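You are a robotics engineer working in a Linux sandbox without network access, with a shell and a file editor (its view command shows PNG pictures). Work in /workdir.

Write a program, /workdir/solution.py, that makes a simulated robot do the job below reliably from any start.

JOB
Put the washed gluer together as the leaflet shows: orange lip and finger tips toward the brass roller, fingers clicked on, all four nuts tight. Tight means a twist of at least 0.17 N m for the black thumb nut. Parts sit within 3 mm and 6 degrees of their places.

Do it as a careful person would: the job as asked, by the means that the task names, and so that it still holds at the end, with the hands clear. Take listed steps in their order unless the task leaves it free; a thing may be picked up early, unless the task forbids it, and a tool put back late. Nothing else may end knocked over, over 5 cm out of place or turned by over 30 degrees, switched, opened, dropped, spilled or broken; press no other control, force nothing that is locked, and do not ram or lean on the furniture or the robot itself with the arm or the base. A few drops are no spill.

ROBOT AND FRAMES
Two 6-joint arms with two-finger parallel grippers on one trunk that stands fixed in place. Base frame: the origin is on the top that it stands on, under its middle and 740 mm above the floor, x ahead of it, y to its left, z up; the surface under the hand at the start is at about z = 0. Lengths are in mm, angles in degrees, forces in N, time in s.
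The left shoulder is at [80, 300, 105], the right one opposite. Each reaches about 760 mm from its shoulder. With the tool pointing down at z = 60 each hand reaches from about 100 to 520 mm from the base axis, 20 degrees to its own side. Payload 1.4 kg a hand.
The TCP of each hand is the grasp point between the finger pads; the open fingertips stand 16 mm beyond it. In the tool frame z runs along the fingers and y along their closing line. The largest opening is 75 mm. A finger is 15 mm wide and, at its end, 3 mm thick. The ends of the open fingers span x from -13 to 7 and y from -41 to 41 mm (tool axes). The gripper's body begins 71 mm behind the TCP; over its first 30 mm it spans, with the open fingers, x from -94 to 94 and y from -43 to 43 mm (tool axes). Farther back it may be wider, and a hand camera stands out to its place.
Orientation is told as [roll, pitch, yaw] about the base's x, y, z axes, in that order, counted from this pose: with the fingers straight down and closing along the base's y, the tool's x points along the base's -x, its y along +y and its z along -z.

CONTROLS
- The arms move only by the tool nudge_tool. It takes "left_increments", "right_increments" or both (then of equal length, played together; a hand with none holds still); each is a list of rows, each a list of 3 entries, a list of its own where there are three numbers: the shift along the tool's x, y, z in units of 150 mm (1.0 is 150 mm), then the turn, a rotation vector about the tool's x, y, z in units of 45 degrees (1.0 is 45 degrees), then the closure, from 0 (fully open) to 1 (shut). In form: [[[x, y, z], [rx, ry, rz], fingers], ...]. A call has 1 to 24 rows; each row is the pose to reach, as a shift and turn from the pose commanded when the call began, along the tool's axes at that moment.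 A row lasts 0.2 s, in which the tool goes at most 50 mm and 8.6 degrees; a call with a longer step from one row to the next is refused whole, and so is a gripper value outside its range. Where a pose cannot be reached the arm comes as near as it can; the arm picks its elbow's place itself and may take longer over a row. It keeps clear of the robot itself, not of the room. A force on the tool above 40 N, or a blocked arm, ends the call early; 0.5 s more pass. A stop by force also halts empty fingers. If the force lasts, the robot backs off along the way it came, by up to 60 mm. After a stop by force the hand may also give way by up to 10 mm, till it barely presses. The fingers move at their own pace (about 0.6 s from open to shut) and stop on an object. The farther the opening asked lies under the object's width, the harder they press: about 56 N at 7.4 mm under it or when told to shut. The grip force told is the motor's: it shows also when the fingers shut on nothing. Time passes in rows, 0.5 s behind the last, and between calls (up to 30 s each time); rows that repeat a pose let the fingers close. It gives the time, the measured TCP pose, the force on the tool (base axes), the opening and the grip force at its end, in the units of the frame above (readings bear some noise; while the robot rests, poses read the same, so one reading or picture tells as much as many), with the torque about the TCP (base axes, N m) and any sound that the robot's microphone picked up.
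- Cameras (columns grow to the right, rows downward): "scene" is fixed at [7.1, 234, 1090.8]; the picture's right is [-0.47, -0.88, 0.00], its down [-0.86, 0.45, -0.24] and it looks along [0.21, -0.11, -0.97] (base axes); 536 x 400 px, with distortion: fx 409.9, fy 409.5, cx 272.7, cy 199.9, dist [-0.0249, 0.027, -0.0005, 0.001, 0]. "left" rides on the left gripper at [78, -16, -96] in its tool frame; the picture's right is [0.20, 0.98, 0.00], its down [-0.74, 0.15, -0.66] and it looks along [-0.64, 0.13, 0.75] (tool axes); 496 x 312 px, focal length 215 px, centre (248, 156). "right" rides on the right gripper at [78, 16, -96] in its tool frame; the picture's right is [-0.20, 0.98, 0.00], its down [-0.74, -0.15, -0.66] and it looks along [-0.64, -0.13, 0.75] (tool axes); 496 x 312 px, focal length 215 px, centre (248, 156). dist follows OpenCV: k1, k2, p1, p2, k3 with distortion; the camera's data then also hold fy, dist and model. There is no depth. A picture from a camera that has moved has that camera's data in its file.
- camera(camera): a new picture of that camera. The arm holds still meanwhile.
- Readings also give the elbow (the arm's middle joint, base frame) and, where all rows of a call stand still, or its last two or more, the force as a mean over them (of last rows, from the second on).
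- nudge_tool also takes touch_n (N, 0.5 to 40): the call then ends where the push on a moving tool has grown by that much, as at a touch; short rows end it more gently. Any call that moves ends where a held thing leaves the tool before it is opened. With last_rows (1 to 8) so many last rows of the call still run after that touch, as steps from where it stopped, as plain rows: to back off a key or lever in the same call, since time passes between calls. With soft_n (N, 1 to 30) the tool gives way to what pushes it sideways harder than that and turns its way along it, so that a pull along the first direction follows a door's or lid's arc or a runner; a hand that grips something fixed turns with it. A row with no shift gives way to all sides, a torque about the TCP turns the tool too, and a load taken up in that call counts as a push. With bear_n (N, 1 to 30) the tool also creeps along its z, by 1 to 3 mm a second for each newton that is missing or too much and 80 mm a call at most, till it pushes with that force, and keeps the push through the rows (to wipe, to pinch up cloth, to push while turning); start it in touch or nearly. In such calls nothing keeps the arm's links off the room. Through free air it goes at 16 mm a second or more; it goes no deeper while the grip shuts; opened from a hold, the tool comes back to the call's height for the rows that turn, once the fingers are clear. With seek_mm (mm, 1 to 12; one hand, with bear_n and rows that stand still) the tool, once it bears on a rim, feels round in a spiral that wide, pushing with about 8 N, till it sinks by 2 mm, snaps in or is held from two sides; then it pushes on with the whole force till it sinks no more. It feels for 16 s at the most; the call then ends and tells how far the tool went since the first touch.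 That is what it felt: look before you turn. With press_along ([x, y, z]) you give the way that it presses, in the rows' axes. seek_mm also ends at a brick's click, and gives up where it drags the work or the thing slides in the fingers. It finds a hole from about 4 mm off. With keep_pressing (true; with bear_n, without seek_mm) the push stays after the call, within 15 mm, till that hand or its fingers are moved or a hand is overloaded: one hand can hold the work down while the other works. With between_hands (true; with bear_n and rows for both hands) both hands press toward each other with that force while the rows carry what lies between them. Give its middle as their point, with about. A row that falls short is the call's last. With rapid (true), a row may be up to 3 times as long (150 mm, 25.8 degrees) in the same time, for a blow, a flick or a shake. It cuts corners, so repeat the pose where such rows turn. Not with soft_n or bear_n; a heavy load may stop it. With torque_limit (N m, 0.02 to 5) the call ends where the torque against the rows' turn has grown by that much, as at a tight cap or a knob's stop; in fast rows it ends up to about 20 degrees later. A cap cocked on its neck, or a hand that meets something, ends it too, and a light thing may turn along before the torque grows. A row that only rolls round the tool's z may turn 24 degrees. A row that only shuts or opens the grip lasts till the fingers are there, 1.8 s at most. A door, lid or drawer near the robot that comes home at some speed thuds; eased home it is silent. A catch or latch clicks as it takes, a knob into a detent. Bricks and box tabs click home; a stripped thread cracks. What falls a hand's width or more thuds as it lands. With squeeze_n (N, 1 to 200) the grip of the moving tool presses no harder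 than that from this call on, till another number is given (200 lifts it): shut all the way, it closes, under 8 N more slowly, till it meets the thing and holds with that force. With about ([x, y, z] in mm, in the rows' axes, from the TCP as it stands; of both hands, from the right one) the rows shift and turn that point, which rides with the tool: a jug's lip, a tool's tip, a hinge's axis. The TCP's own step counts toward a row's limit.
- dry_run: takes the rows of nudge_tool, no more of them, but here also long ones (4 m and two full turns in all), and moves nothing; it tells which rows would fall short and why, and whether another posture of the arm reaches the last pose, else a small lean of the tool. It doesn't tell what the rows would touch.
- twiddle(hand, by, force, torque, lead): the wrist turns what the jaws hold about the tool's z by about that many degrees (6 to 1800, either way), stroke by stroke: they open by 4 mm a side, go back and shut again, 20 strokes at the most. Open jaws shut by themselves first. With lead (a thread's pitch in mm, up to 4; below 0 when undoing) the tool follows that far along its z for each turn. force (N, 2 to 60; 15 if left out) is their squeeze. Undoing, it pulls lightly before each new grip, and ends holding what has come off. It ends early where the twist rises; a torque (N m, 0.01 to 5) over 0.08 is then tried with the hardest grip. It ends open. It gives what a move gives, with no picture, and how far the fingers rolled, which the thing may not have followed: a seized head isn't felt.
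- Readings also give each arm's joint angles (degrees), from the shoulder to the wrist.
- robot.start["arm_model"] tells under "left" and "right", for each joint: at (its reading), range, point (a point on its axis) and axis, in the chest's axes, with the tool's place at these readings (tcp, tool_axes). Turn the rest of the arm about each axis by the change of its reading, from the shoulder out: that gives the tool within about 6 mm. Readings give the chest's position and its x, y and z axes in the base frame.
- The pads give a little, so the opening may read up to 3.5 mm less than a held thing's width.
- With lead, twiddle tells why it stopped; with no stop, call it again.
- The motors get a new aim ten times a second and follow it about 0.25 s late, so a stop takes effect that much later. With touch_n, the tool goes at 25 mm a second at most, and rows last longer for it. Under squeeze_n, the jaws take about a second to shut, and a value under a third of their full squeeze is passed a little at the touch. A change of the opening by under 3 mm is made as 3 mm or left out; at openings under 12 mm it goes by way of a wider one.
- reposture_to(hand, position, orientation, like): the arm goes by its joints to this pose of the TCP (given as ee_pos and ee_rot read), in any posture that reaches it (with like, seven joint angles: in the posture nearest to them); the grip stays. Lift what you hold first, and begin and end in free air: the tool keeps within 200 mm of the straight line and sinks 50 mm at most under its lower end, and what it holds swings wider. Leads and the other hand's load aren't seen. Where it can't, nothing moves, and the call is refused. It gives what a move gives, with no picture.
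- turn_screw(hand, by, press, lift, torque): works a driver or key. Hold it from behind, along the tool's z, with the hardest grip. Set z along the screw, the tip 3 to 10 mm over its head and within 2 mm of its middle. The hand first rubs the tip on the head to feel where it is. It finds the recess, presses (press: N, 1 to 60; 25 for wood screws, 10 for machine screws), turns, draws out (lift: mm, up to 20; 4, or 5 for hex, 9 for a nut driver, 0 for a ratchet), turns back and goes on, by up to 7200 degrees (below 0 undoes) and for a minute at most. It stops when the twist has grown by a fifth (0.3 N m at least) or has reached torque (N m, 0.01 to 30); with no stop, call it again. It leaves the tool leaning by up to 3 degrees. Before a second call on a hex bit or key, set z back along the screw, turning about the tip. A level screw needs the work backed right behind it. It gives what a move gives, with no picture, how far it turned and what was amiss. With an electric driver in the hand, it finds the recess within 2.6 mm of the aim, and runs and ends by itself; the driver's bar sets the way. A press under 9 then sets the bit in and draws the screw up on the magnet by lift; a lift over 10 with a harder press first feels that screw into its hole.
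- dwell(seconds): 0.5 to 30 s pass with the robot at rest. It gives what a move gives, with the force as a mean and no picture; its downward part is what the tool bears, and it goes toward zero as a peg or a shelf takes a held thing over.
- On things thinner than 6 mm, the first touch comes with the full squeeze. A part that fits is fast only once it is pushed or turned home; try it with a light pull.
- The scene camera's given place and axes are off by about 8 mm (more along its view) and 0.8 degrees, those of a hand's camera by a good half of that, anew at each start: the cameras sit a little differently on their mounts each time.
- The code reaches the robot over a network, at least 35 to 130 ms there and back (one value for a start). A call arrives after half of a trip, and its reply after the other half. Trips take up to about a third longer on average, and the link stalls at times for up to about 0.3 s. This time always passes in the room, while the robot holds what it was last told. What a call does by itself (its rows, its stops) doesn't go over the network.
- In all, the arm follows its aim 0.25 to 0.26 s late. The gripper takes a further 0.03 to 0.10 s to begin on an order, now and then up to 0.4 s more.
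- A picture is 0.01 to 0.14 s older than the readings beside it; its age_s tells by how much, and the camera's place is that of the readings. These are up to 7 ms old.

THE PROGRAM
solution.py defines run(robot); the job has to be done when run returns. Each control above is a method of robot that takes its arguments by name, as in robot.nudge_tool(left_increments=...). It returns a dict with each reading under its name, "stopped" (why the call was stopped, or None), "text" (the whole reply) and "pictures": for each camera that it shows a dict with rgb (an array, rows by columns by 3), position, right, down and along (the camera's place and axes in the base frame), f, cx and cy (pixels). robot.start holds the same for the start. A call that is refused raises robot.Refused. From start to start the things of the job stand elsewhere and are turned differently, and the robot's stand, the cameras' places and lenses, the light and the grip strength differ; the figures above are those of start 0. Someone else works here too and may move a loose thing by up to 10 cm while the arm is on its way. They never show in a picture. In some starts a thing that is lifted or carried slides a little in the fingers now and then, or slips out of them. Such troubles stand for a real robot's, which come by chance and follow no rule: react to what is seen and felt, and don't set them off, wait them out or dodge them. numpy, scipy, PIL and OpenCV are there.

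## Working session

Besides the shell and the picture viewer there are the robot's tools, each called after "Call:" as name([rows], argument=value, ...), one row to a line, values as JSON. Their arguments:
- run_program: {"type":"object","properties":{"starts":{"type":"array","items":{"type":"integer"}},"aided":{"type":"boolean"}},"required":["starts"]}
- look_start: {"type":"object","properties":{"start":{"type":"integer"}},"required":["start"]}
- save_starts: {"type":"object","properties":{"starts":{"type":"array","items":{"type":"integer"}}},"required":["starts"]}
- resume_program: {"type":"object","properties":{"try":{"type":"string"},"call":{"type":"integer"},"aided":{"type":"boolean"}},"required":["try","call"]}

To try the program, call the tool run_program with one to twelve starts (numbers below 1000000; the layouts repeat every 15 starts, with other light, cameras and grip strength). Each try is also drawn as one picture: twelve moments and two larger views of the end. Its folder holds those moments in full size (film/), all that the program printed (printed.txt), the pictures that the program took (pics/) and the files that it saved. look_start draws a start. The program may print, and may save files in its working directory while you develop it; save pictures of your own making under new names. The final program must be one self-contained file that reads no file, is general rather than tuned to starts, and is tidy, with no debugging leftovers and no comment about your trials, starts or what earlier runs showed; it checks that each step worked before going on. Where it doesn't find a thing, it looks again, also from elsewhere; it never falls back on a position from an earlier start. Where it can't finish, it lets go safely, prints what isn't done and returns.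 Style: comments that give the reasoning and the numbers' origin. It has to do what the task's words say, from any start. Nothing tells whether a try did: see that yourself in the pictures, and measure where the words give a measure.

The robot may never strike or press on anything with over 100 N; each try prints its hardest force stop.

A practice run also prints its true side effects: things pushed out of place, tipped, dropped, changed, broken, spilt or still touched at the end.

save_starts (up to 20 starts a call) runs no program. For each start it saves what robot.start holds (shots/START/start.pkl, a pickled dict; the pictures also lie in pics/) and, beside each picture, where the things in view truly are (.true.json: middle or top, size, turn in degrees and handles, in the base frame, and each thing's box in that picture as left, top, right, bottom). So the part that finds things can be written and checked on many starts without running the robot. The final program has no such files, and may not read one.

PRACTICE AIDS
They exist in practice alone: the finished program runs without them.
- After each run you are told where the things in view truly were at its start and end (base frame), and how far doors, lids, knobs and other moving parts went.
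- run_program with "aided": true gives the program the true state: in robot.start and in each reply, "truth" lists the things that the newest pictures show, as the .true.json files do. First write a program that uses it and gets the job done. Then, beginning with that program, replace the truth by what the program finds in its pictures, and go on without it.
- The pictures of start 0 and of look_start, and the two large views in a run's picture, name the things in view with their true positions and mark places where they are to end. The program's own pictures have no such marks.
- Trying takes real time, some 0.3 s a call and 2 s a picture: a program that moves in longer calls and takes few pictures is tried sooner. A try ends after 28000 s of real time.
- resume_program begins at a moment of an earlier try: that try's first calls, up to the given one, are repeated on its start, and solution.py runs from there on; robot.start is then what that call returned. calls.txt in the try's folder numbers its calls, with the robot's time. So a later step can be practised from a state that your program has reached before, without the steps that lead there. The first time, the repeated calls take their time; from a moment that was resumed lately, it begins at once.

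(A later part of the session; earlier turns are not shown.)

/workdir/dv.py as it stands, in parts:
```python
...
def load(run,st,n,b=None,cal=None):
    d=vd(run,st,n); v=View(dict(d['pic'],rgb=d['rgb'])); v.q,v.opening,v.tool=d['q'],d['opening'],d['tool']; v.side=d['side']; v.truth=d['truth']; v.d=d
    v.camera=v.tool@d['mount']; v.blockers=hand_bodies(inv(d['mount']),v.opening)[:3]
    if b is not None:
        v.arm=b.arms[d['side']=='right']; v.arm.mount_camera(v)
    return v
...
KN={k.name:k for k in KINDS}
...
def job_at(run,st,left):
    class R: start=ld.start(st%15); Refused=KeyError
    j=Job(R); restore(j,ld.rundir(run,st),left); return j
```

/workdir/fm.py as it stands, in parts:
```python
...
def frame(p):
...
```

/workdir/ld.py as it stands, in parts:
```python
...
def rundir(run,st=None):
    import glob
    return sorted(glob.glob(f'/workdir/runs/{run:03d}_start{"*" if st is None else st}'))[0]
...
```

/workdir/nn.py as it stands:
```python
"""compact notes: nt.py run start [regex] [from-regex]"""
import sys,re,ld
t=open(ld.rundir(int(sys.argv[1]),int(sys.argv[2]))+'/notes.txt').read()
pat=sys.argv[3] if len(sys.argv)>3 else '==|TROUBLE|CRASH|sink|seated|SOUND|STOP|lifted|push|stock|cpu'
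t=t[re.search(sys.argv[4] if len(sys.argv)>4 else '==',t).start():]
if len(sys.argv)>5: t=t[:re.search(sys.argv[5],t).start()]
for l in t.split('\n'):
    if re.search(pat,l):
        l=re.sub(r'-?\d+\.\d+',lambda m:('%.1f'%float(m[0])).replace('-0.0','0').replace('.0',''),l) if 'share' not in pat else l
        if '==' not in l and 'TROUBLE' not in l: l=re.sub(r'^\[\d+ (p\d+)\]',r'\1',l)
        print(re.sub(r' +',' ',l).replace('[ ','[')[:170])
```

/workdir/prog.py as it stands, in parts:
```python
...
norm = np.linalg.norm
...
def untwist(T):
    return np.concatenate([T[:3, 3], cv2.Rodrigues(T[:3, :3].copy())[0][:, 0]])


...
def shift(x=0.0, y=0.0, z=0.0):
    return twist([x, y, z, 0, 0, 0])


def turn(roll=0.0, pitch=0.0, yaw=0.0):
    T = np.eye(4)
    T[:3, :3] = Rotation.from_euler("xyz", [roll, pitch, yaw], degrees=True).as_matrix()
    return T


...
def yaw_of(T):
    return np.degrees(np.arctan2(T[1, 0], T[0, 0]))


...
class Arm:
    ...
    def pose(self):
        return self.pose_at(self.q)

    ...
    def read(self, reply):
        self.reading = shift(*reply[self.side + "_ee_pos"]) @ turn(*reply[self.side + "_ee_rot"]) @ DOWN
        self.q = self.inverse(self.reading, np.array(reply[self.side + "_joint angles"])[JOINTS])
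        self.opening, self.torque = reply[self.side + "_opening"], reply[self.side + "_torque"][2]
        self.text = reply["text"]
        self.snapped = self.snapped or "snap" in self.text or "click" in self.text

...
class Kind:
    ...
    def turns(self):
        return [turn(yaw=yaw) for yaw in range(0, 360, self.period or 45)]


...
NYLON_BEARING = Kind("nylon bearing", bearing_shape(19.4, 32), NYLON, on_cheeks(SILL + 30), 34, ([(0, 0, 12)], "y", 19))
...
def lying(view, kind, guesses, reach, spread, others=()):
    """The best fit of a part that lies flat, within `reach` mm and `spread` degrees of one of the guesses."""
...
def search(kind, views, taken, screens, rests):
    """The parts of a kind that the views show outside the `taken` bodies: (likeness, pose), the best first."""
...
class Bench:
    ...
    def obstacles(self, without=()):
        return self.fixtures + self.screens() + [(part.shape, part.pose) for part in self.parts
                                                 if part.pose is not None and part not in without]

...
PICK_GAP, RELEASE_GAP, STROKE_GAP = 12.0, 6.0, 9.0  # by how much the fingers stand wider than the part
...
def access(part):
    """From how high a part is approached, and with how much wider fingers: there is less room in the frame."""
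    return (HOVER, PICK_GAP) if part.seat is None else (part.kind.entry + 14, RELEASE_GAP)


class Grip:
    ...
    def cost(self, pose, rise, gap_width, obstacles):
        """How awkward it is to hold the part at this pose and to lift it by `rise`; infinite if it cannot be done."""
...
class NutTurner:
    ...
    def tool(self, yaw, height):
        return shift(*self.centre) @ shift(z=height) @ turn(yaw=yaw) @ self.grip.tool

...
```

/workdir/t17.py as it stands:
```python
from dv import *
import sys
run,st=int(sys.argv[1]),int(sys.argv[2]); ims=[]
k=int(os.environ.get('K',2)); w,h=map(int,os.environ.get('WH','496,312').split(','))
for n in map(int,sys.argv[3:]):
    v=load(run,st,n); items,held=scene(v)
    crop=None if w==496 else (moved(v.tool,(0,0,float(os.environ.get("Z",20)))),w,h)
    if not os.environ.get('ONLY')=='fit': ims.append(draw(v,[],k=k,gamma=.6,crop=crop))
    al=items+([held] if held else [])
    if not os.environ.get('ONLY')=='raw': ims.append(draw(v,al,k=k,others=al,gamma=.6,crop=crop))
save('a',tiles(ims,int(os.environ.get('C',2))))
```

View /workdir/v/a.png

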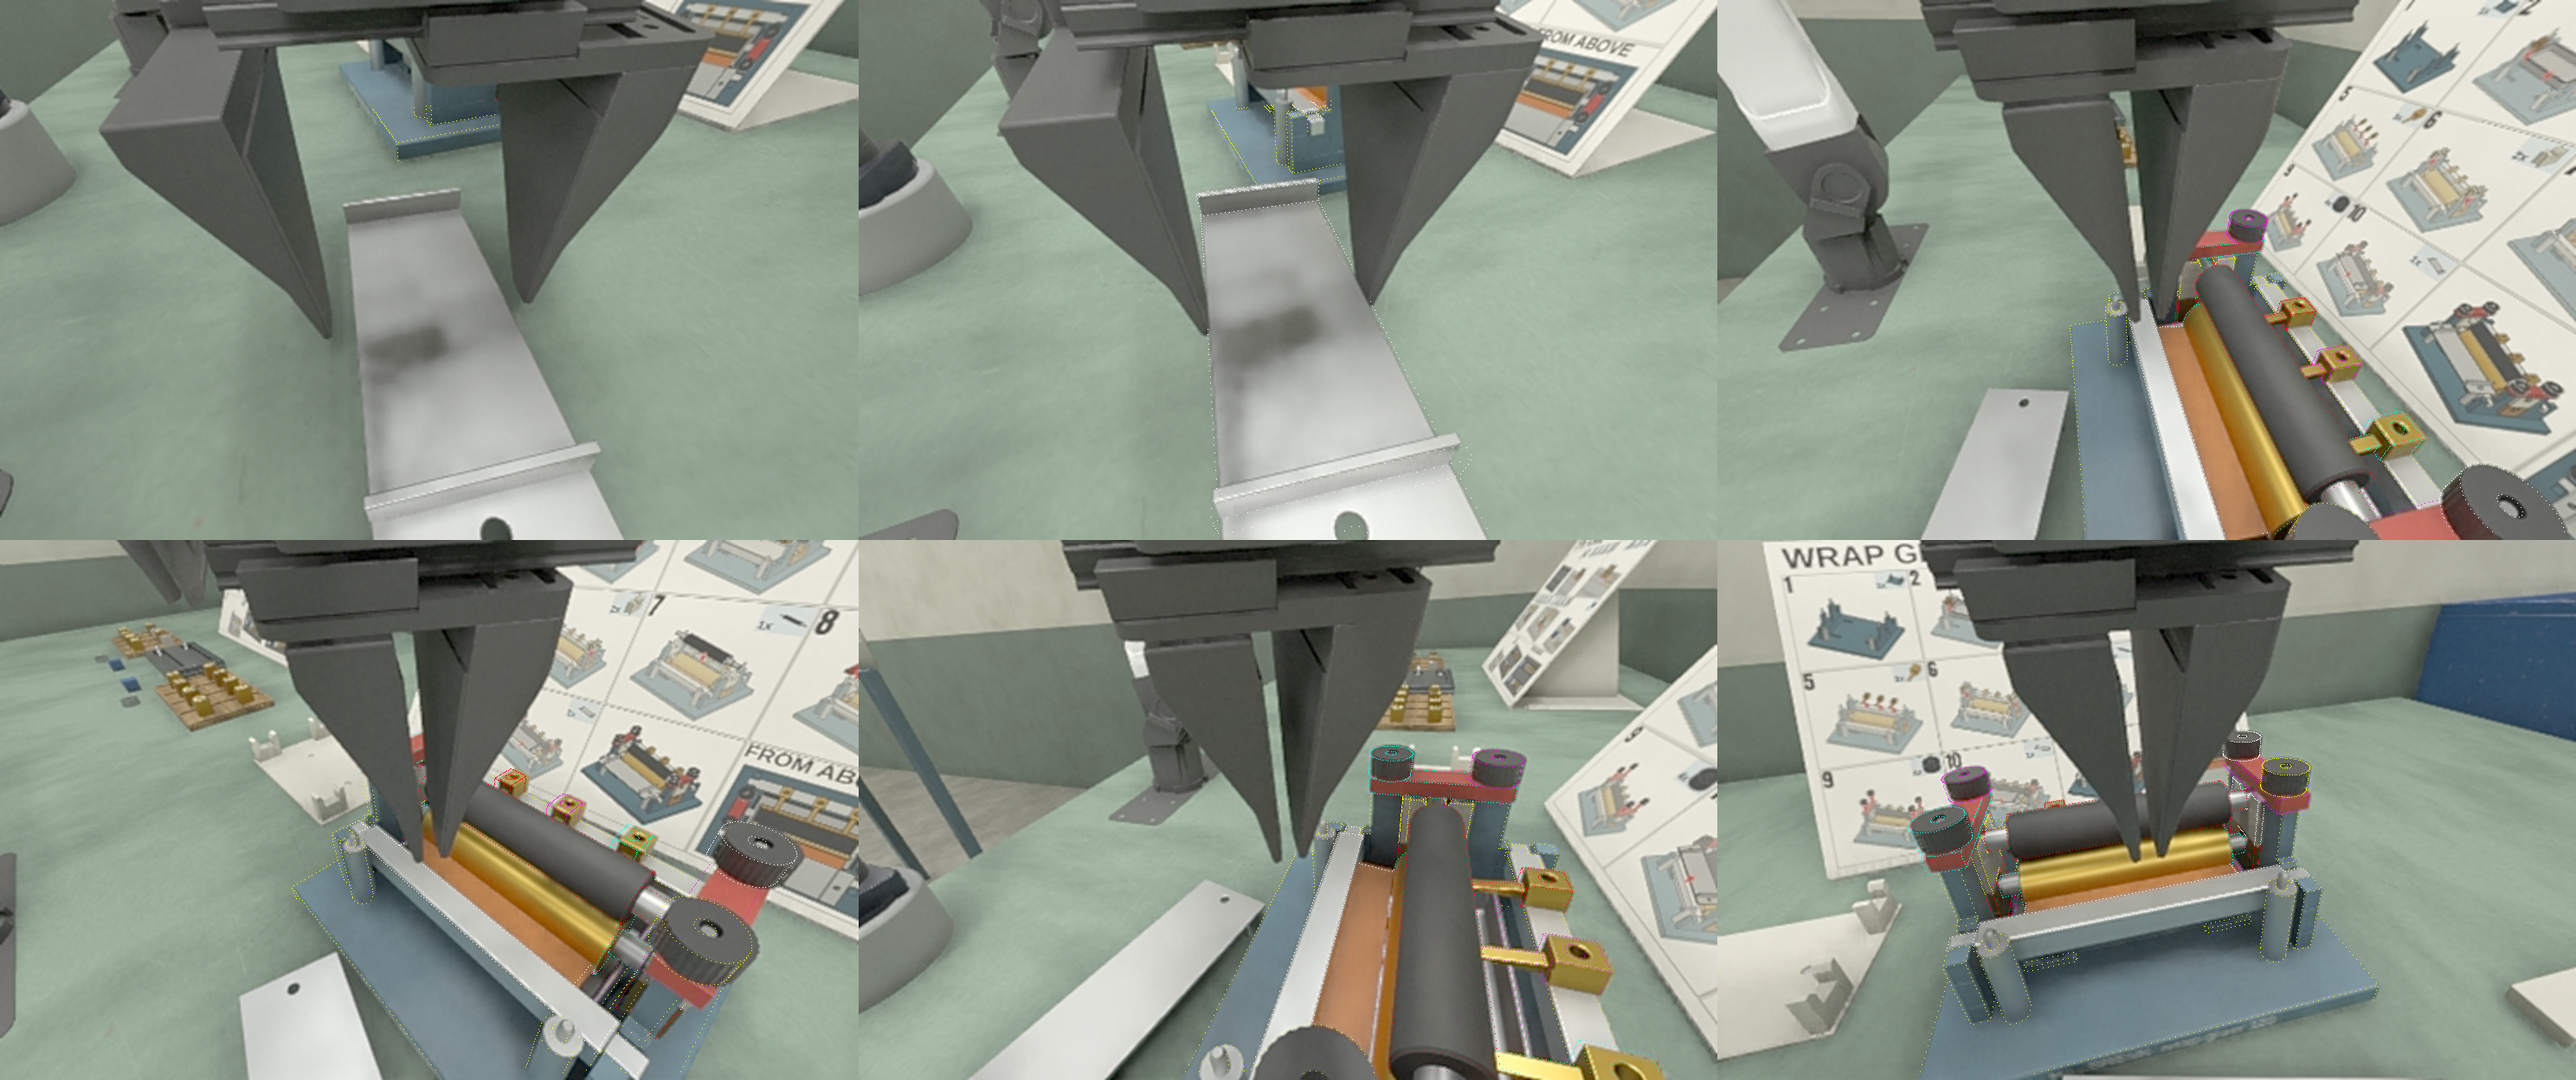

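```bash
cd /workdir && export OMP_NUM_THREADS=1 OPENBLAS_NUM_THREADS=1; python3 - <<'E'
import json,glob
for s in range(15):
    T={}
    for f in glob.glob(f'shots/{s}/pics/*.true.json'):
        d=json.load(open(f)); 
        for t in (d if isinstance(d,list) else d.get('things',[])):
            T[t['name']]=t
    print(s,[(n,t.get('centre'),t.get('size')) for n,t in T.items() if 'plate' in n or 'strip' in n])
E
grep -h "stock feed" runs/02[34]_*/notes.txt | cut -c1-100
```

```text
0 [('steel feed plate', [227.0, -197.0, 17.0], [164.0, 56.0, 14.0])]
1 [('steel feed plate', [222.0, -171.0, 17.0], [164.0, 56.0, 14.0]), ('brass stripper finger', [426.0, -97.0, 7.0], [14.0, 43.0, 14.0])]
2 [('steel feed plate', [222.0, -163.0, 17.0], [164.0, 56.0, 14.0])]
3 [('steel feed plate', [233.0, -170.0, 17.0], [164.0, 56.0, 14.0])]
4 [('steel feed plate', [106.0, -103.0, 7.0], [164.0, 56.0, 14.0]), ('brass stripper finger', [476.0, 19.0, 7.0], [14.0, 43.0, 14.0])]
5 [('steel feed plate', [163.0, -164.0, 7.0], [164.0, 56.0, 14.0]), ('brass stripper finger', [422.0, -103.0, 7.0], [14.0, 43.0, 14.0])]
6 [('steel feed plate', [98.0, -108.0, 7.0], [164.0, 56.0, 14.0]), ('brass stripper finger', [475.0, -103.0, 7.0], [14.0, 43.0, 14.0])]
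7 [('steel feed plate', [155.0, -182.0, 7.0], [164.0, 56.0, 14.0])]
8 [('steel feed plate', [158.0, -146.0, 7.0], [164.0, 56.0, 14.0])]
9 [('steel feed plate', [165.0, -184.0, 7.0], [164.0, 56.0, 14.0])]
10 [('steel feed plate', [233.0, -197.0, 17.0], [164.0, 56.0, 14.0])]
11 [('steel feed plate', [227.0, -191.0, 17.0], [164.0, 56.0, 14.0]), ('brass stripper finger', [416.0, -106.0, 7.0], [14.0, 43.0, 14.0])]
12 [('steel feed plate', [161.0, -142.0, 7.0], [164.0, 56.0, 14.0])]
13 [('steel feed plate', [143.0, -102.0, 7.0], [164.0, 56.0, 14.0])]
14 [('steel feed plate', [145.0, -164.0, 7.0], [164.0, 56.0, 14.0])]
[106 p33] stock feed plate 0.83@84,-108,-1,-2
[106 p33] stock feed plate 0.91@163,-180,-1,12
[106 p33] stock feed plate 0.92@142,-145,-1,8
[104 p32] stock feed plate 0.88@162,-185,-1,3
[103 p32] stock feed plate 0.94@226,-200,9,1
[106 p33] stock feed plate 0.91@226,-197,9,173
[106 p33] stock feed plate 0.94@164,-142,-1,6
[106 p33] stock feed plate 0.91@135,-104,-1,5
[1468 p195] stock feed plate 0.44@329,307,10,-1 0.42@384,308,-0,-1
[1513 p209] stock feed plate 0.50@337,308,-0,-2 0.39@385,310,-0,-2
[1549 p219] stock feed plate 0.44@328,307,10,-1 0.43@385,310,-0,-1
[1594 p233] stock feed plate 0.50@336,308,-1,-2 0.37@382,319,-0,-2
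[1627 p242] stock feed plate 0.43@328,307,10,-2 0.40@375,309,9,-1
[1672 p256] stock feed plate 0.48@336,306,-0,-1 0.39@385,308,0,-2
[1708 p266] stock feed plate 0.44@384,308,-0,-1 0.42@328,308,10,-1
[1753 p280] stock feed plate 0.50@336,306,0,-1 0.39@385,308,-0,-2
[1786 p289] stock feed plate 0.43@328,307,10,-1 0.41@375,309,9,-1
[1831 p303] stock feed plate 0.51@337,326,0,-2 0.39@384,319,0,-1
[1867 p313] stock feed plate 0.43@374,289,10,-1
[1912 p327] stock feed plate 0.51@337,305,0,-1 0.36@385,300,-0,-1
[1945 p336] stock feed plate 0.42@335,289,-0,-1 0.41@382,307,0,-1
[1990 p350] stock feed plate 0.49@335,307,-0,-1 0.39@384,318,-0,-1
[2026 p360] stock feed plate 0.41@335,290,-0,-0 0.40@384,309,-0,-1
[2071 p374] stock feed plate 0.49@336,326,10,-2 0.40@386,310,-0,-2
[2104 p383] stock feed plate 0.42@384,307,0,-1 0.41@335,289,0,-1
[2149 p397] stock feed plate 0.49@338,316,-0,-1 0.37@386,309,-0,-2
[2185 p407] stock feed plate 0.43@330,310,9,-1 0.40@384,307,-0,-1
[2230 p421] stock feed plate 0.50@338,326,0,-2 0.40@385,308,0,-2
[2263 p430] stock feed plate 0.43@330,309,9,-1 0.39@383,307,-0,-1
[2308 p444] stock feed plate 0.50@337,308,-0,-2 0.37@384,318,0,-1
[104 p32] stock feed plate 0.90@142,-167,-1,18
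[84 p26] stock feed plate 0.96@215,-203,9,169
[1548 p206] stock feed plate 0.61@204,30,9,163
[1705 p236] stock feed plate 0.62@208,29,9,163
[1876 p272] stock feed plate 0.53@350,301,-0,177
[1899 p279] stock feed plate 0.54@348,290,-0,-3
[84 p26] stock feed plate 0.90@235,-169,9,3
[103 p32] stock feed plate 0.96@216,-165,9,173
[103 p32] stock feed plate 0.92@220,-171,9,176
[106 p33] stock feed plate 0.86@103,-103,-2,6
[103 p32] stock feed plate 0.93@158,-165,-1,9
```

```bash
cd /workdir && python3 - <<'E'
import re,ld
for run,st in ((19,19),(21,31),(23,37),(24,42),(24,49),(24,43),(24,45)):
    t=open(ld.rundir(run,st)+'/replies.txt').read(); B=re.split(r'\n(?=#\d+ )',t)
    k=next(i for i,b in enumerate(B) if 'left the tool' in b)
    side=re.search(r'\((\w+) hand',B[k])[1]; print('--',run,st,side)
    for b in B[k-6:k+2]:
        p=re.search(side+r'_ee_pos: (.*)',b)
        if p and 'dry_run' not in b[:20]: print('  ',b.split()[0],re.search(r'clock: (.*)',b)[1],p[1],re.search(side+r'_opening: (.*)',b)[1],' '.join(re.findall(r'heard.*|stopped in row \d+',b)))
E
```

```text
Traceback (most recent call last):
  File "<stdin>", line 3, in <module>
FileNotFoundError: [Errno 2] No such file or directory: '/workdir/runs/019_start19/replies.txt'
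```

```bash
cd /workdir && python3 - <<'E'
import re,ld
for run,st in ((21,31),(23,37),(24,42),(24,49),(24,43),(24,45)):
    t=open(ld.rundir(run,st)+'/replies.txt').read(); B=re.split(r'\n(?=#\d+ )',t)
    k=next(i for i,b in enumerate(B) if 'left the tool' in b)
    side=re.search(r'\((\w+) hand',B[k])[1]; print('--',run,st,side)
    for b in B[k-5:k+2]:
        p=re.search(side+r'_ee_pos: (.*)',b)
        if p and 'dry_run' not in b[:20]: print('  ',b.split()[0],re.search(r'clock: (.*)',b)[1],p[1],re.search(side+r'_opening: (.*)',b)[1],' '.join(re.findall(r'heard.*|stopped in row \d+',b)))
E
```

```text
Traceback (most recent call last):
  File "<stdin>", line 3, in <module>
FileNotFoundError: [Errno 2] No such file or directory: '/workdir/runs/021_start31/replies.txt'
```

```bash
cd /workdir && python3 - <<'E'
import re,ld
for run,st in ((23,37),(24,42),(24,49),(24,43),(24,45)):
    t=open(ld.rundir(run,st)+'/replies.txt').read(); B=re.split(r'\n(?=#\d+ )',t)
    k=next(i for i,b in enumerate(B) if 'left the tool' in b)
    side=re.search(r'\((\w+) hand',B[k])[1]; print('--',run,st,side)
    for b in B[k-5:k+2]:
        p=re.search(side+r'_ee_pos: (.*)',b)
        if p and 'dry_run' not in b[:20]: print('  ',b.split()[0],re.search(r'clock: (.*)',b)[1],p[1],re.search(side+r'_opening: (.*)',b)[1],' '.join(re.findall(r'heard.*|stopped in row \d+',b)))
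E
python3 nn.py 21 31 'stock|==|TROU|held|lying' 'p74\] ==' | head -9;  python3 nn.py 23 37 'stock|==|TROU|held|lying' 'p127\] ==' | head -9; python3 nn.py 24 49 'stock|==|TROU|held|lying' 'p66\] ==' | head -9; grep stock runs/024_start42/notes.txt | grep finger; cat runs/024_start42/printed.txt | tail -5
```

```text
-- 23 37 left
   #619 1001.8 [395.1, 314.0, 32.8] 40.3 
   #621 1003.0 [395.1, 314.1, 29.7] 40.3 
   #622 1004.5 [395.9, 314.4, 28.1] 27.3 
   #623 1006.8 [400.5, 314.1, 75.1] 0.0 stopped in row 7
   #624 1007.9 [400.5, 313.8, 76.0] 0.0 
-- 24 42 right
   #357 526.9 [394.7, -123.1, 18.5] 25.4 
   #358 528.2 [394.8, -123.4, 18.2] 13.1 
   #359 531.4 [394.6, -124.1, 60.2] 13.1 
   #362 534.0 [397.7, -124.3, 120.8] 0.0 stopped in row 5
   #363 534.9 [397.7, -124.3, 120.9] 0.0 
-- 24 49 left
   #319 507.0 [326.6, 312.4, 37.9] 52.5 
   #320 509.2 [327.7, 311.7, 37.7] 52.5 
   #322 510.4 [328.2, 311.1, 34.0] 52.5 
   #323 511.8 [326.3, 310.5, 33.5] 39.3 
   #324 514.0 [333.9, 308.9, 85.9] 0.0 stopped in row 6
   #325 515.0 [337.2, 307.6, 90.7] 0.0 
-- 24 43 left
   #1435 2532.0 [287.8, 63.6, 148.4] 55.4 
   #1438 2534.8 [285.3, 64.3, 104.1] 5.1 stopped in row 5
   #1439 2535.8 [285.3, 64.6, 104.9] 0.0 stopped in row 1
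-- 24 45 right
   #1512 2555.9 [224.5, -189.9, 29.1] 68.2 
   #1513 2557.3 [224.5, -189.7, 29.2] 55.2 
   #1514 2560.5 [224.2, -190.6, 72.0] 55.2 
   #1517 2565.2 [282.8, 56.1, 164.0] 0.0 stopped in row 15
   #1518 2566.2 [283.7, 56.5, 166.1] 0.0 
p74] == peg bar ('right', (0, -35, 3), 0, 21) True [413.5 65.1 40.8 0. 0. 0.7]
p75 lying 0.9 0.9 300 [-0.1 0 -0.3 0.2 0.1 -0.3]
p76 lying 0.9 0.9 298 [0.7 0.9 0 -0.1 0 0.1]
p76 STOP right stopped in row 7 (right hand): the held thing left the tool; the commanded pose is now the measured one []
[342 p76] TROUBLE stopped in row 7 (right hand): the held thing left the tool; the commanded pose is now the measured one
p81 stock peg bar 0.9@383,-176,-0,2
[360 p81] == peg bar ('right', (0, -20, 3), 0, 21) True [413.5 65.1 40.8 0. 0. 0.7]
p82 lying 0.9 0.9 291 [2.7 0.4 -0.2 -0. 0.2 -0.4]
p83 lying 0.8 0.8 298 [0.1 0.7 0. -0.1 0 0.1]
p127] == black roller ('left', (0, 0, -10), 0, 7) True [359.3 64.6 80.2 0. 0. -179.3]
p128 lying 1 1 163 [1.1 0.4 -0.7 0 -0. 0.6]
p129 lying 0.8 0.8 207 [1 0.2 0.2 0.1 -0. 0]
p129 STOP left stopped in row 7 (left hand): the held thing left the tool; the commanded pose is now the measured one []
[623 p129] TROUBLE stopped in row 7 (left hand): the held thing left the tool; the commanded pose is now the measured one
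p134 stock black roller 0.8@399,322,24,1
[641 p134] == black roller ('left', (0, 0, -10), 0, 7) True [359.3 64.6 80.2 0. 0. -179.3]
p135 lying 1 1 167 [-0.2 0.1 -0.3 0 0. 0]
p136 lying 0.9 0.9 204 [0.9 0.1 0.3 0.2 -0. 0. ]
p66] == brass roller ('left', (0, 0, -12), 0, 7) True [350.6 62.6 45.8 0. 0. -179.3]
p67 lying 0.7 0.7 227 [1.4 2.1 -0.4 -0. 0. -0.1 ]
p68 lying 0.7 0.7 217 [0.1 -1.1 0.6 0.2 0. 0]
p68 STOP left stopped in row 6 (left hand): the held thing left the tool; the commanded pose is now the measured one []
[324 p68] TROUBLE stopped in row 6 (left hand): the held thing left the tool; the commanded pose is now the measured one
p73 stock brass roller 0.7@318,316,25,0 0.5@311,551,20,91
[342 p73] == brass roller ('left', (0, 0, -12), 0, 7) True [350.6 62.6 45.8 0. 0. -179.3]
p74 lying 0.9 0.9 230 [-0.3 1.8 -0.7 0.3 0. 0.4]
p75 lying 0.8 0.8 223 [0.1 -0.4 0.7 0 -0. -0.1]
[106 p33] stock brass finger 0.92@497,-136,-0,76 0.91@398,-110,-0,67 0.91@463,-5,-0,88 0.25@478,-155,0,-120
[380 p93] stock brass finger 0.72@403,-75,-0,-112 0.35@384,219,-0,97
Stopped (brass finger: it does not sit in its place). Not done: brass finger, brass finger, nylon bearing, nylon bearing, black roller, red cap, red cap, thumb nut, thumb nut, thumb nut, thumb nut, feed plate
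```

```bash
cd /workdir && python3 - <<'E'
import re,ld,glob
for d in sorted(glob.glob('runs/02[1-4]_start*')):
    t=open(d+'/notes.txt').read(); out=[]; trouble=0
    for blk in re.split(r'\n(?=\[\d+ p-?\d+\] ==)',t)[1:]:
        name=re.search(r"== (.*) \('(.)",blk); k=0
        for l in blk.split('\n'):
            if ' sink' in l or 'end first' in l: k=99
            if ' held ' in l and 'STOP' not in l and 'TROUB' not in l:
                x=[float(v) for v in re.findall(r'-?\d+\.?\d*(?:e-?\d+)?',l.split('[',2)[2])]
                if 'SLID' in l and max(map(abs,x))>1.5 and k<50: out.append(f"{name[1][:8]}/{name[2]}#{k}({x[0]:.0f},{x[2]:.0f},{x[4]:.0f})")
                k+=1
    print(d[5:],' '.join(out[:9]))
E
```

```text
021_start30 glue pan/l#0(0,2,-0)
021_start31 glue pan/l#1(1,2,-0) peg bar/r#1(1,2,2) brass fi/r#0(2,1,-1) nylon be/r#0(-3,-2,-0) feed pla/r#0(0,2,-0)
021_start32 brass ro/l#1(2,1,-1) brass ro/l#3(1,2,0) wiper ba/r#2(3,3,-1) feed pla/r#0(-1,3,-0)
021_start33 wiper ba/r#0(2,2,-2) brass fi/l#0(-0,-1,-4) brass fi/l#3(0,2,1) nylon be/l#1(2,2,-4) thumb nu/l#1(0,1,4) thumb nu/l#1(-0,2,1)
021_start34 bronze b/l#2(2,2,-2) wiper ba/r#0(2,1,-2)
021_start35 wiper ba/r#0(2,2,2) peg bar/r#0(-0,5,1) brass fi/r#0(0,3,-2) brass fi/r#0(-0,3,-2) brass fi/r#0(0,3,-2) brass fi/r#0(-1,2,-2) brass fi/r#0(0,3,-0) nylon be/r#0(-0,2,-0)
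022_start33 
023_start36 wiper ba/r#0(2,2,-2) brass fi/l#2(0,1,3)
023_start37 brass ro/l#1(4,4,-2) brass fi/l#1(0,2,-1) feed pla/r#0(-0,3,-0)
023_start38 bronze b/r#1(2,3,-2) nylon be/l#1(2,2,-2) nylon be/r#1(2,1,-3)
023_start39 glue pan/l#0(0,2,-0) wiper ba/r#1(2,4,0) feed pla/r#0(-1,4,-0)
023_start40 glue pan/l#1(0,3,0) wiper ba/r#0(2,1,-1) peg bar/r#0(1,2,-2) brass fi/l#1(-1,2,2) feed pla/r#0(-1,5,-1)
023_start41 glue pan/l#0(1,2,-0) brass fi/l#0(-0,1,5) brass fi/l#1(-0,2,3) feed pla/r#0(-0,3,-0)
024_start42 wiper ba/r#1(4,3,-1) brass fi/l#0(-1,-0,11) brass fi/l#1(-1,0,12) brass fi/l#2(-0,1,17) brass fi/l#0(0,0,3) brass fi/l#0(-4,-1,5) brass fi/l#0(-6,-2,-0) brass fi/l#0(-1,0,12) brass fi/l#0(-0,0,11)
024_start43 glue pan/l#1(1,3,4) brass ro/l#1(3,2,-0) black ro/l#1(2,2,-1) red cap/l#1(3,3,-0)
024_start44 glue pan/l#0(0,2,0) wiper ba/r#0(2,2,-2) feed pla/r#0(-0,6,0)
024_start45 bronze b/l#1(1,2,-5) wiper ba/r#1(1,2,-1) thumb nu/l#0(1,2,-0) feed pla/r#0(-1,5,-1)
024_start46 brass ro/l#1(-1,2,0) peg bar/r#1(-0,2,-0)
024_start47 glue pan/l#0(0,2,-0) brass fi/l#2(-0,2,-2) brass fi/l#1(-0,2,2) feed pla/r#0(-1,5,-1)
024_start48 brass fi/r#4(-0,1,2)
024_start49 glue pan/l#0(2,4,-0) bronze b/l#2(-1,2,-0) bronze b/l#0(0,1,-2) brass ro/l#0(3,4,2) wiper ba/r#1(2,2,-1) brass fi/l#0(-0,3,-3) brass fi/l#2(-0,0,3) brass fi/l#0(-0,2,-3) brass fi/l#1(-1,2,3)
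024_start50 glue pan/l#0(1,2,-0) wiper ba/r#0(1,2,-2) peg bar/r#0(-2,0,-0) feed pla/r#0(-1,4,-0)
```

```bash
cd /workdir && export OMP_NUM_THREADS=1 OPENBLAS_NUM_THREADS=1; cat > t39.py <<'E'
from dv import *
import re,collections
R=collections.defaultdict(list); L=collections.defaultdict(list)
for run,sts in ((23,range(37,42)),(24,(43,44,45,47,48,50))):
  for st in sts:
    t=open(ld.rundir(run,st)+'/notes.txt').read()
    for blk in re.split(r'\n(?=\[\d+ p-?\d+\] ==)',t)[1:]:
        m=re.search(r"== (.*) \('(.)",blk); g=re.search(r'p(\d+)\]\s+at grasp \[(.*)\]',blk)
        if not g or m[1] not in KN: continue
        k=KN[m[1]]; L[m[1]].append(float(g[2].split()[2]))
        if k.shape.radius<36: continue
        v=load(run,st,int(g[1])); P=[p for n,p,ih,f in v.d['world']['parts'] if n==k.name and p is not None]
        p=min(P,key=lambda p:norm(p[:3,3]-v.tool[:3,3])); rest=min(k.rests,key=lambda z:abs(z-p[2,3]))
        f0=lying(v,k,[shift(*p[:2,3],rest)@turn(yaw=yaw_of(p))],3,3)
        fs=[lying(v,k,[shift(*p[:2,3],rest+dz)@turn(yaw=yaw_of(p))],7,0) for dz in (-6,-4,-2,0,2,4)]
        f=max(fs,key=lambda f:f.share); R[m[1]].append(f'{m[2]}{f.pose[2,3]-rest:.1f}({100*f0.share:.0f}>{100*f.share:.0f})')
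for k in R: print(k,*R[k])
for k in L: print(k,'%.1f+-%.1f'%(np.mean(L[k]),np.std(L[k])),end='; ')
E
time python3 t39.py
```

```text
glue pan l-2.2(81>95) l-1.6(85>90) l-3.3(85>86) l-3.0(76>91) l-1.9(84>97) l-1.9(73>95) l0.6(82>82) l-2.2(77>88) l-3.2(81>93) l-1.8(87>93) l-3.3(70>83)
brass roller l-0.8(71>71) l-2.6(69>76) l-1.2(87>87) l-1.2(84>84) l-0.6(74>74) l-1.2(80>80) l-1.1(78>78) l-1.0(80>80) l-1.3(85>85) l-1.6(77>80) l-1.4(79>85)
wiper bar r-4.0(61>92) r-3.3(85>90) r-3.8(83>92) r-5.6(83>96) r-3.4(86>95) r-4.9(93>95) r-4.8(85>94) r-1.7(84>91) r-4.1(76>96) r-3.2(92>93) r-3.7(82>93)
peg bar r-0.6(79>79) r-0.5(86>86) r-1.6(81>88) r-2.7(72>86) r-0.8(87>87) r-2.4(77>81) r-3.6(66>81) r-2.3(84>84) r-2.2(84>85) r-0.1(86>86) r1.1(80>85)
black roller l-1.5(83>84) l0.2(86>90) l-0.9(90>90) l-0.5(93>93) l-1.1(86>86) l-0.6(89>89) l-1.1(88>89) l-0.5(89>89) l-1.0(89>90) l0.3(90>90) l-1.0(86>91) l-0.5(91>91)
red cap l2.5(89>89) r0.9(84>88) l0.6(92>92) r2.3(90>94) r0.8(90>90) l2.2(92>97) r0.7(90>92) r-0.2(95>95) l-0.6(88>88) r-0.8(96>96) r-1.9(95>96) l1.8(92>96) r0.7(88>88) l-0.3(83>83) r0.6(84>84) r1.8(92>95) l0.6(93>93) r-2.4(84>91) r-0.8(92>93) l-0.5(94>95) r1.7(80>87) l0.3(86>86) r-0.2(91>91) l1.1(99>99) r0.3(92>92) r0.9(91>91) l1.5(94>98) r-1.2(89>91)
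feed plate r-2.5(64>90) r-2.1(90>98) r-3.0(75>93) r-4.1(75>87) r-2.4(67>97) l-1.6(89>94) r-3.0(74>96) r-2.6(73>98) l-2.6(57>63) l-1.2(57>57) l-2.2(55>57) r-2.0(51>55) l-3.3(50>60) l-0.6(52>54) l-2.5(56>60) r-0.6(53>53) r-3.2(81>91) r-2.2(79>91) r-3.3(72>89)
glue pan 0.6+-0.6; bronze bearing 0.8+-0.6; brass roller 1.1+-0.5; wiper bar 1.1+-0.5; peg bar 1.4+-0.6; brass finger 1.8+-0.9; nylon bearing 1.4+-0.8; black roller 1.6+-0.3; red cap 1.4+-0.7; thumb nut 1.2+-0.7; feed plate 1.8+-1.0; 
real	0m10.858s
user	0m10.186s
sys	0m0.361s
```

```bash
cd /workdir && export OMP_NUM_THREADS=1 OPENBLAS_NUM_THREADS=1; ls runs/024_start46/state | tr '\n' ' '; grep "stock nylon" runs/024_start46/notes.txt; cat > t40.py <<'E'
from dv import *
j=job_at(24,46,10); b=j.bench; k=NYLON_BEARING; seat=k.seats[0]
print([a.offsets for a in b.arms])
grips=j.planner.grips(k); obstacles=b.obstacles()
for part in b.parts:
    if part.kind is k:
        print(untwist(part.pose)*U,[ (g.key,round(c,1)) for g in grips if (c:=g.cost(part.pose,*access(part),b.obstacles([part])))<np.inf][:8])
print([(g.key,round(c,1)) for g in grips if (c:=min(g.cost(b.frame@seat@t,k.entry+14,RELEASE_GAP,obstacles) for t in k.turns()))<np.inf])
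print([(p.kind.name,p.pose[:2,3].round()) for p in b.parts if not p.fitted], [untwist(p)*U for _,p in b.leaflet])
E
python3 t40.py
```

```text
10.pkl 11.pkl 12.pkl 13.pkl 14.pkl 15.pkl 16.pkl 17.pkl 18.pkl 19.pkl bare.pkl [84 p26] stock nylon bearing 0.77@549,-315,-0,23 0.71@533,-300,0,19 0.65@335,-357,0,-2
[array([-0.92,  0.41, -1.  , -0.9 ,  0.16,  1.55]), array([-0.09, -0.19, -0.24, -3.56, -2.09,  0.45])]
[ 548.96 -314.77   -0.36    0.02   -0.01   23.23] []
[ 532.61 -299.95    0.09    0.03    0.     18.87] []
[(('left', (0, 0, 12), 0, 0), np.float64(1.9)), (('left', (0, 0, 12), 0, 7), np.float64(1.0)), (('left', (0, 0, 12), 0, 14), np.float64(1.0)), (('left', (0, 0, 12), 0, 21), np.float64(1.4)), (('left', (0, 0, 12), 0, 28), np.float64(1.9)), (('left', (0, 0, 12), 0, 35), np.float64(2.6)), (('left', (0, 0, 12), 0, 42), np.float64(3.4)), (('left', (0, 0, 12), 180, 0), np.float64(1.9)), (('left', (0, 0, 12), 180, 7), np.float64(1.0)), (('left', (0, 0, 12), 180, 14), np.float64(1.0)), (('left', (0, 0, 12), 180, 21), np.float64(1.4)), (('left', (0, 0, 12), 180, 28), np.float64(1.9)), (('left', (0, 0, 12), 180, 35), np.float64(2.6)), (('left', (0, 0, 12), 180, 42), np.float64(3.4)), (('right', (0, 0, 12), 0, -35), np.float64(5.7)), (('right', (0, 0, 12), 180, -35), np.float64(5.7))]
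[('black roller', array([400., 325.])), ('feed plate', array([ 235., -169.])), ('red cap', array([350., 458.])), ('red cap', array([ 248., -377.])), ('nylon bearing', array([ 549., -315.])), ('nylon bearing', array([ 533., -300.])), ('thumb nut', array([234.,  -9.])), ('thumb nut', array([174.,  79.])), ('thumb nut', array([182.,  17.])), ('thumb nut', array([218.,  74.]))] [array([510.,  80.,   0.,   0.,   0.,   3.])]
```

```bash
cd /workdir && export OMP_NUM_THREADS=1 OPENBLAS_NUM_THREADS=1; python3 - <<'E'
import json,glob
for s in range(15):
    T={}
    for f in glob.glob(f'shots/{s}/pics/*.true.json'):
        d=json.load(open(f)); 
        for t in (d if isinstance(d,list) else d.get('things',[])):
            T[t['name'],tuple(t['centre'])]=t
    print(s,[(n[0][:5],*map(int,t['centre'][:2])) for n,t in T.items() if 'nylon' in n[0]], [(t['centre'],t['size']) for n,t in T.items() if 'wiper' in n[0] and s<2])
E
sed -n '/^def search/,$p' src/p4_parts.py | tail -12; grep -n "frame right\|frame left" runs/024_start46/notes.txt | head -30 | cut -c1-60 | tr '\n' ';' | tr -s ' '; K=1 C=4 ONLY=raw python3 t17.py 24 46 19 20 21 22 23 24 25 26
```

```text
0 [('nylon', 336, -325), ('nylon', 526, -299)] [([311.0, -193.0, 8.0], [196.0, 37.0, 16.0])]
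1 [('nylon', 318, -342), ('nylon', 523, -315)] [([310.0, -196.0, 8.0], [196.0, 37.0, 16.0])]
2 [('nylon', 207, -353), ('nylon', 385, -317)] []
3 [('nylon', 225, -349), ('nylon', 484, -332)] []
4 [('nylon', 379, -282), ('nylon', 485, -356)] []
5 [('nylon', 250, -260), ('nylon', 343, -364)] []
6 [('nylon', 235, -351), ('nylon', 478, -227)] []
7 [('nylon', 237, -306), ('nylon', 429, -314)] []
8 [('nylon', 279, -364), ('nylon', 425, -308)] []
9 [('nylon', 267, -333), ('nylon', 396, -264)] []
10 [('nylon', 329, -345), ('nylon', 470, -350)] []
11 [('nylon', 319, -331), ('nylon', 460, -340)] []
12 [('nylon', 288, -325), ('nylon', 537, -261)] []
13 [('nylon', 293, -378), ('nylon', 490, -349)] []
14 [('nylon', 340, -308), ('nylon', 475, -258)] []
                # A look-alike may fit from one side, but not from all.
                fits = [fit] + [lying(view, kind, [fit.pose], 3, 0, screens) for view in clear if view is not first]
                found.append((np.mean([each.likeness for each in fits]), fit.pose))
    kept, covered = [], overhead.footprint(taken)
    for score, pose in sorted(found, key=lambda item: -item[0]):
        own = overhead.footprint([(kind.shape, pose)])
        if (own & covered).sum() < 0.2 * own.sum():
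            # The kit's parts lie on the table; look-alikes of other kits stand in their trays.
            ring = (overhead.footprint([(kind.shape, pose)], 24) > own) & overhead.seen
            kept.append((score * min(1.0, 0.7 + overhead.bare[ring].mean()), pose))
            covered |= own
    return sorted(kept, key=lambda item: -item[0])
2:[13 p3] frame left 0.91 1259 ;3:[16 p4] frame left 0.90 1227 [-5.63 -0.18 -2. 0.46 0.9;4:[19 p5] frame left 0.91 1233 [ 0.83 1.19 -0.5 0.02 0.1;5:[22 p6] frame left 0.88 962 [ 0.67 1.53 -2.09 0.2 -0.09;6:[25 p7] frame left 0.84 1231 [-0.15 0.73 -1.99 0.33 0.1;7:[28 p8] frame left 0.87 1300 [ 0.71 -0.21 -1.59 0.14 -0.0;8:[31 p9] frame left 0.86 1088 [-1.01 -0.7 -0.25 0.21 0.1;10:[64 p20] frame right 0.91 1220 [ -4.83 -24.14 -11.79 -4.;11:[67 p21] frame right 0.85 1209 [-2.45 0.7 -1.49 -0.03 ;12:[70 p22] frame right 0.86 1184 [-0.43 -0.68 0.08 -0.05 ;13:[73 p23] frame right 0.87 1089 [ 0.4 -0.64 0.21 0.09 -;14:[76 p24] frame right 0.86 1092 [ 0.46 0.73 0.09 0.03 -;15:[79 p25] frame right 0.87 1259 [ 0.94 -1.2 -0.36 0.05 ;16:[82 p26] frame right 0.87 1038 [ 0.15 -1.15 0.29 -0.01 -;17:[84 p26] frame left 0.91 1261 [-0.57 -0.92 0.13 -0.09 0;18:[84 p26] frame left 0.90 1226 [-0.28 0.03 0.22 0.09 -0;19:[84 p26] frame left 0.91 1237 [ 0.36 0.79 -0.08 -0.01 0;20:[84 p26] frame left 0.88 966 [ 0.64 0.22 0.01 -0.18 -0.;21:[84 p26] frame left 0.83 1235 [ 0.16 0.31 -0.04 -0. -0;22:[84 p26] frame left 0.87 1303 [ 0.63 -0.01 -0.52 0.04 -0;23:[84 p26] frame left 0.86 1089 [-0.83 -0.51 -0.16 0.15 0;24:[84 p26] frame left 0.00 0 ;25:[84 p26] frame left 0.00 0 ;26:[84 p26] frame left 0.81 421 [ 0.28 0.03 -1.17 0.02 -0.;27:[84 p26] frame left 0.84 733 [-0.09 0.79 -0.99 0.35 -0.;28:[84 p26] frame left 0.92 988 [-1.13 2.22 -0.86 0.43 0.;29:[84 p26] frame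 left 0.91 817 [ 0.28 -0.18 -0.62 0.07 -0.;30:[84 p26] frame left 0.94 228 [ 0.09 0.58 0.54 0.16 -0.;31:[84 p26] frame right 0.91 1226 [-0.37 0.07 -0.11 -0.08 ;32:[84 p26] frame right 0.85 1203 [-0.12 0.46 -0.08 0.07 -;
```

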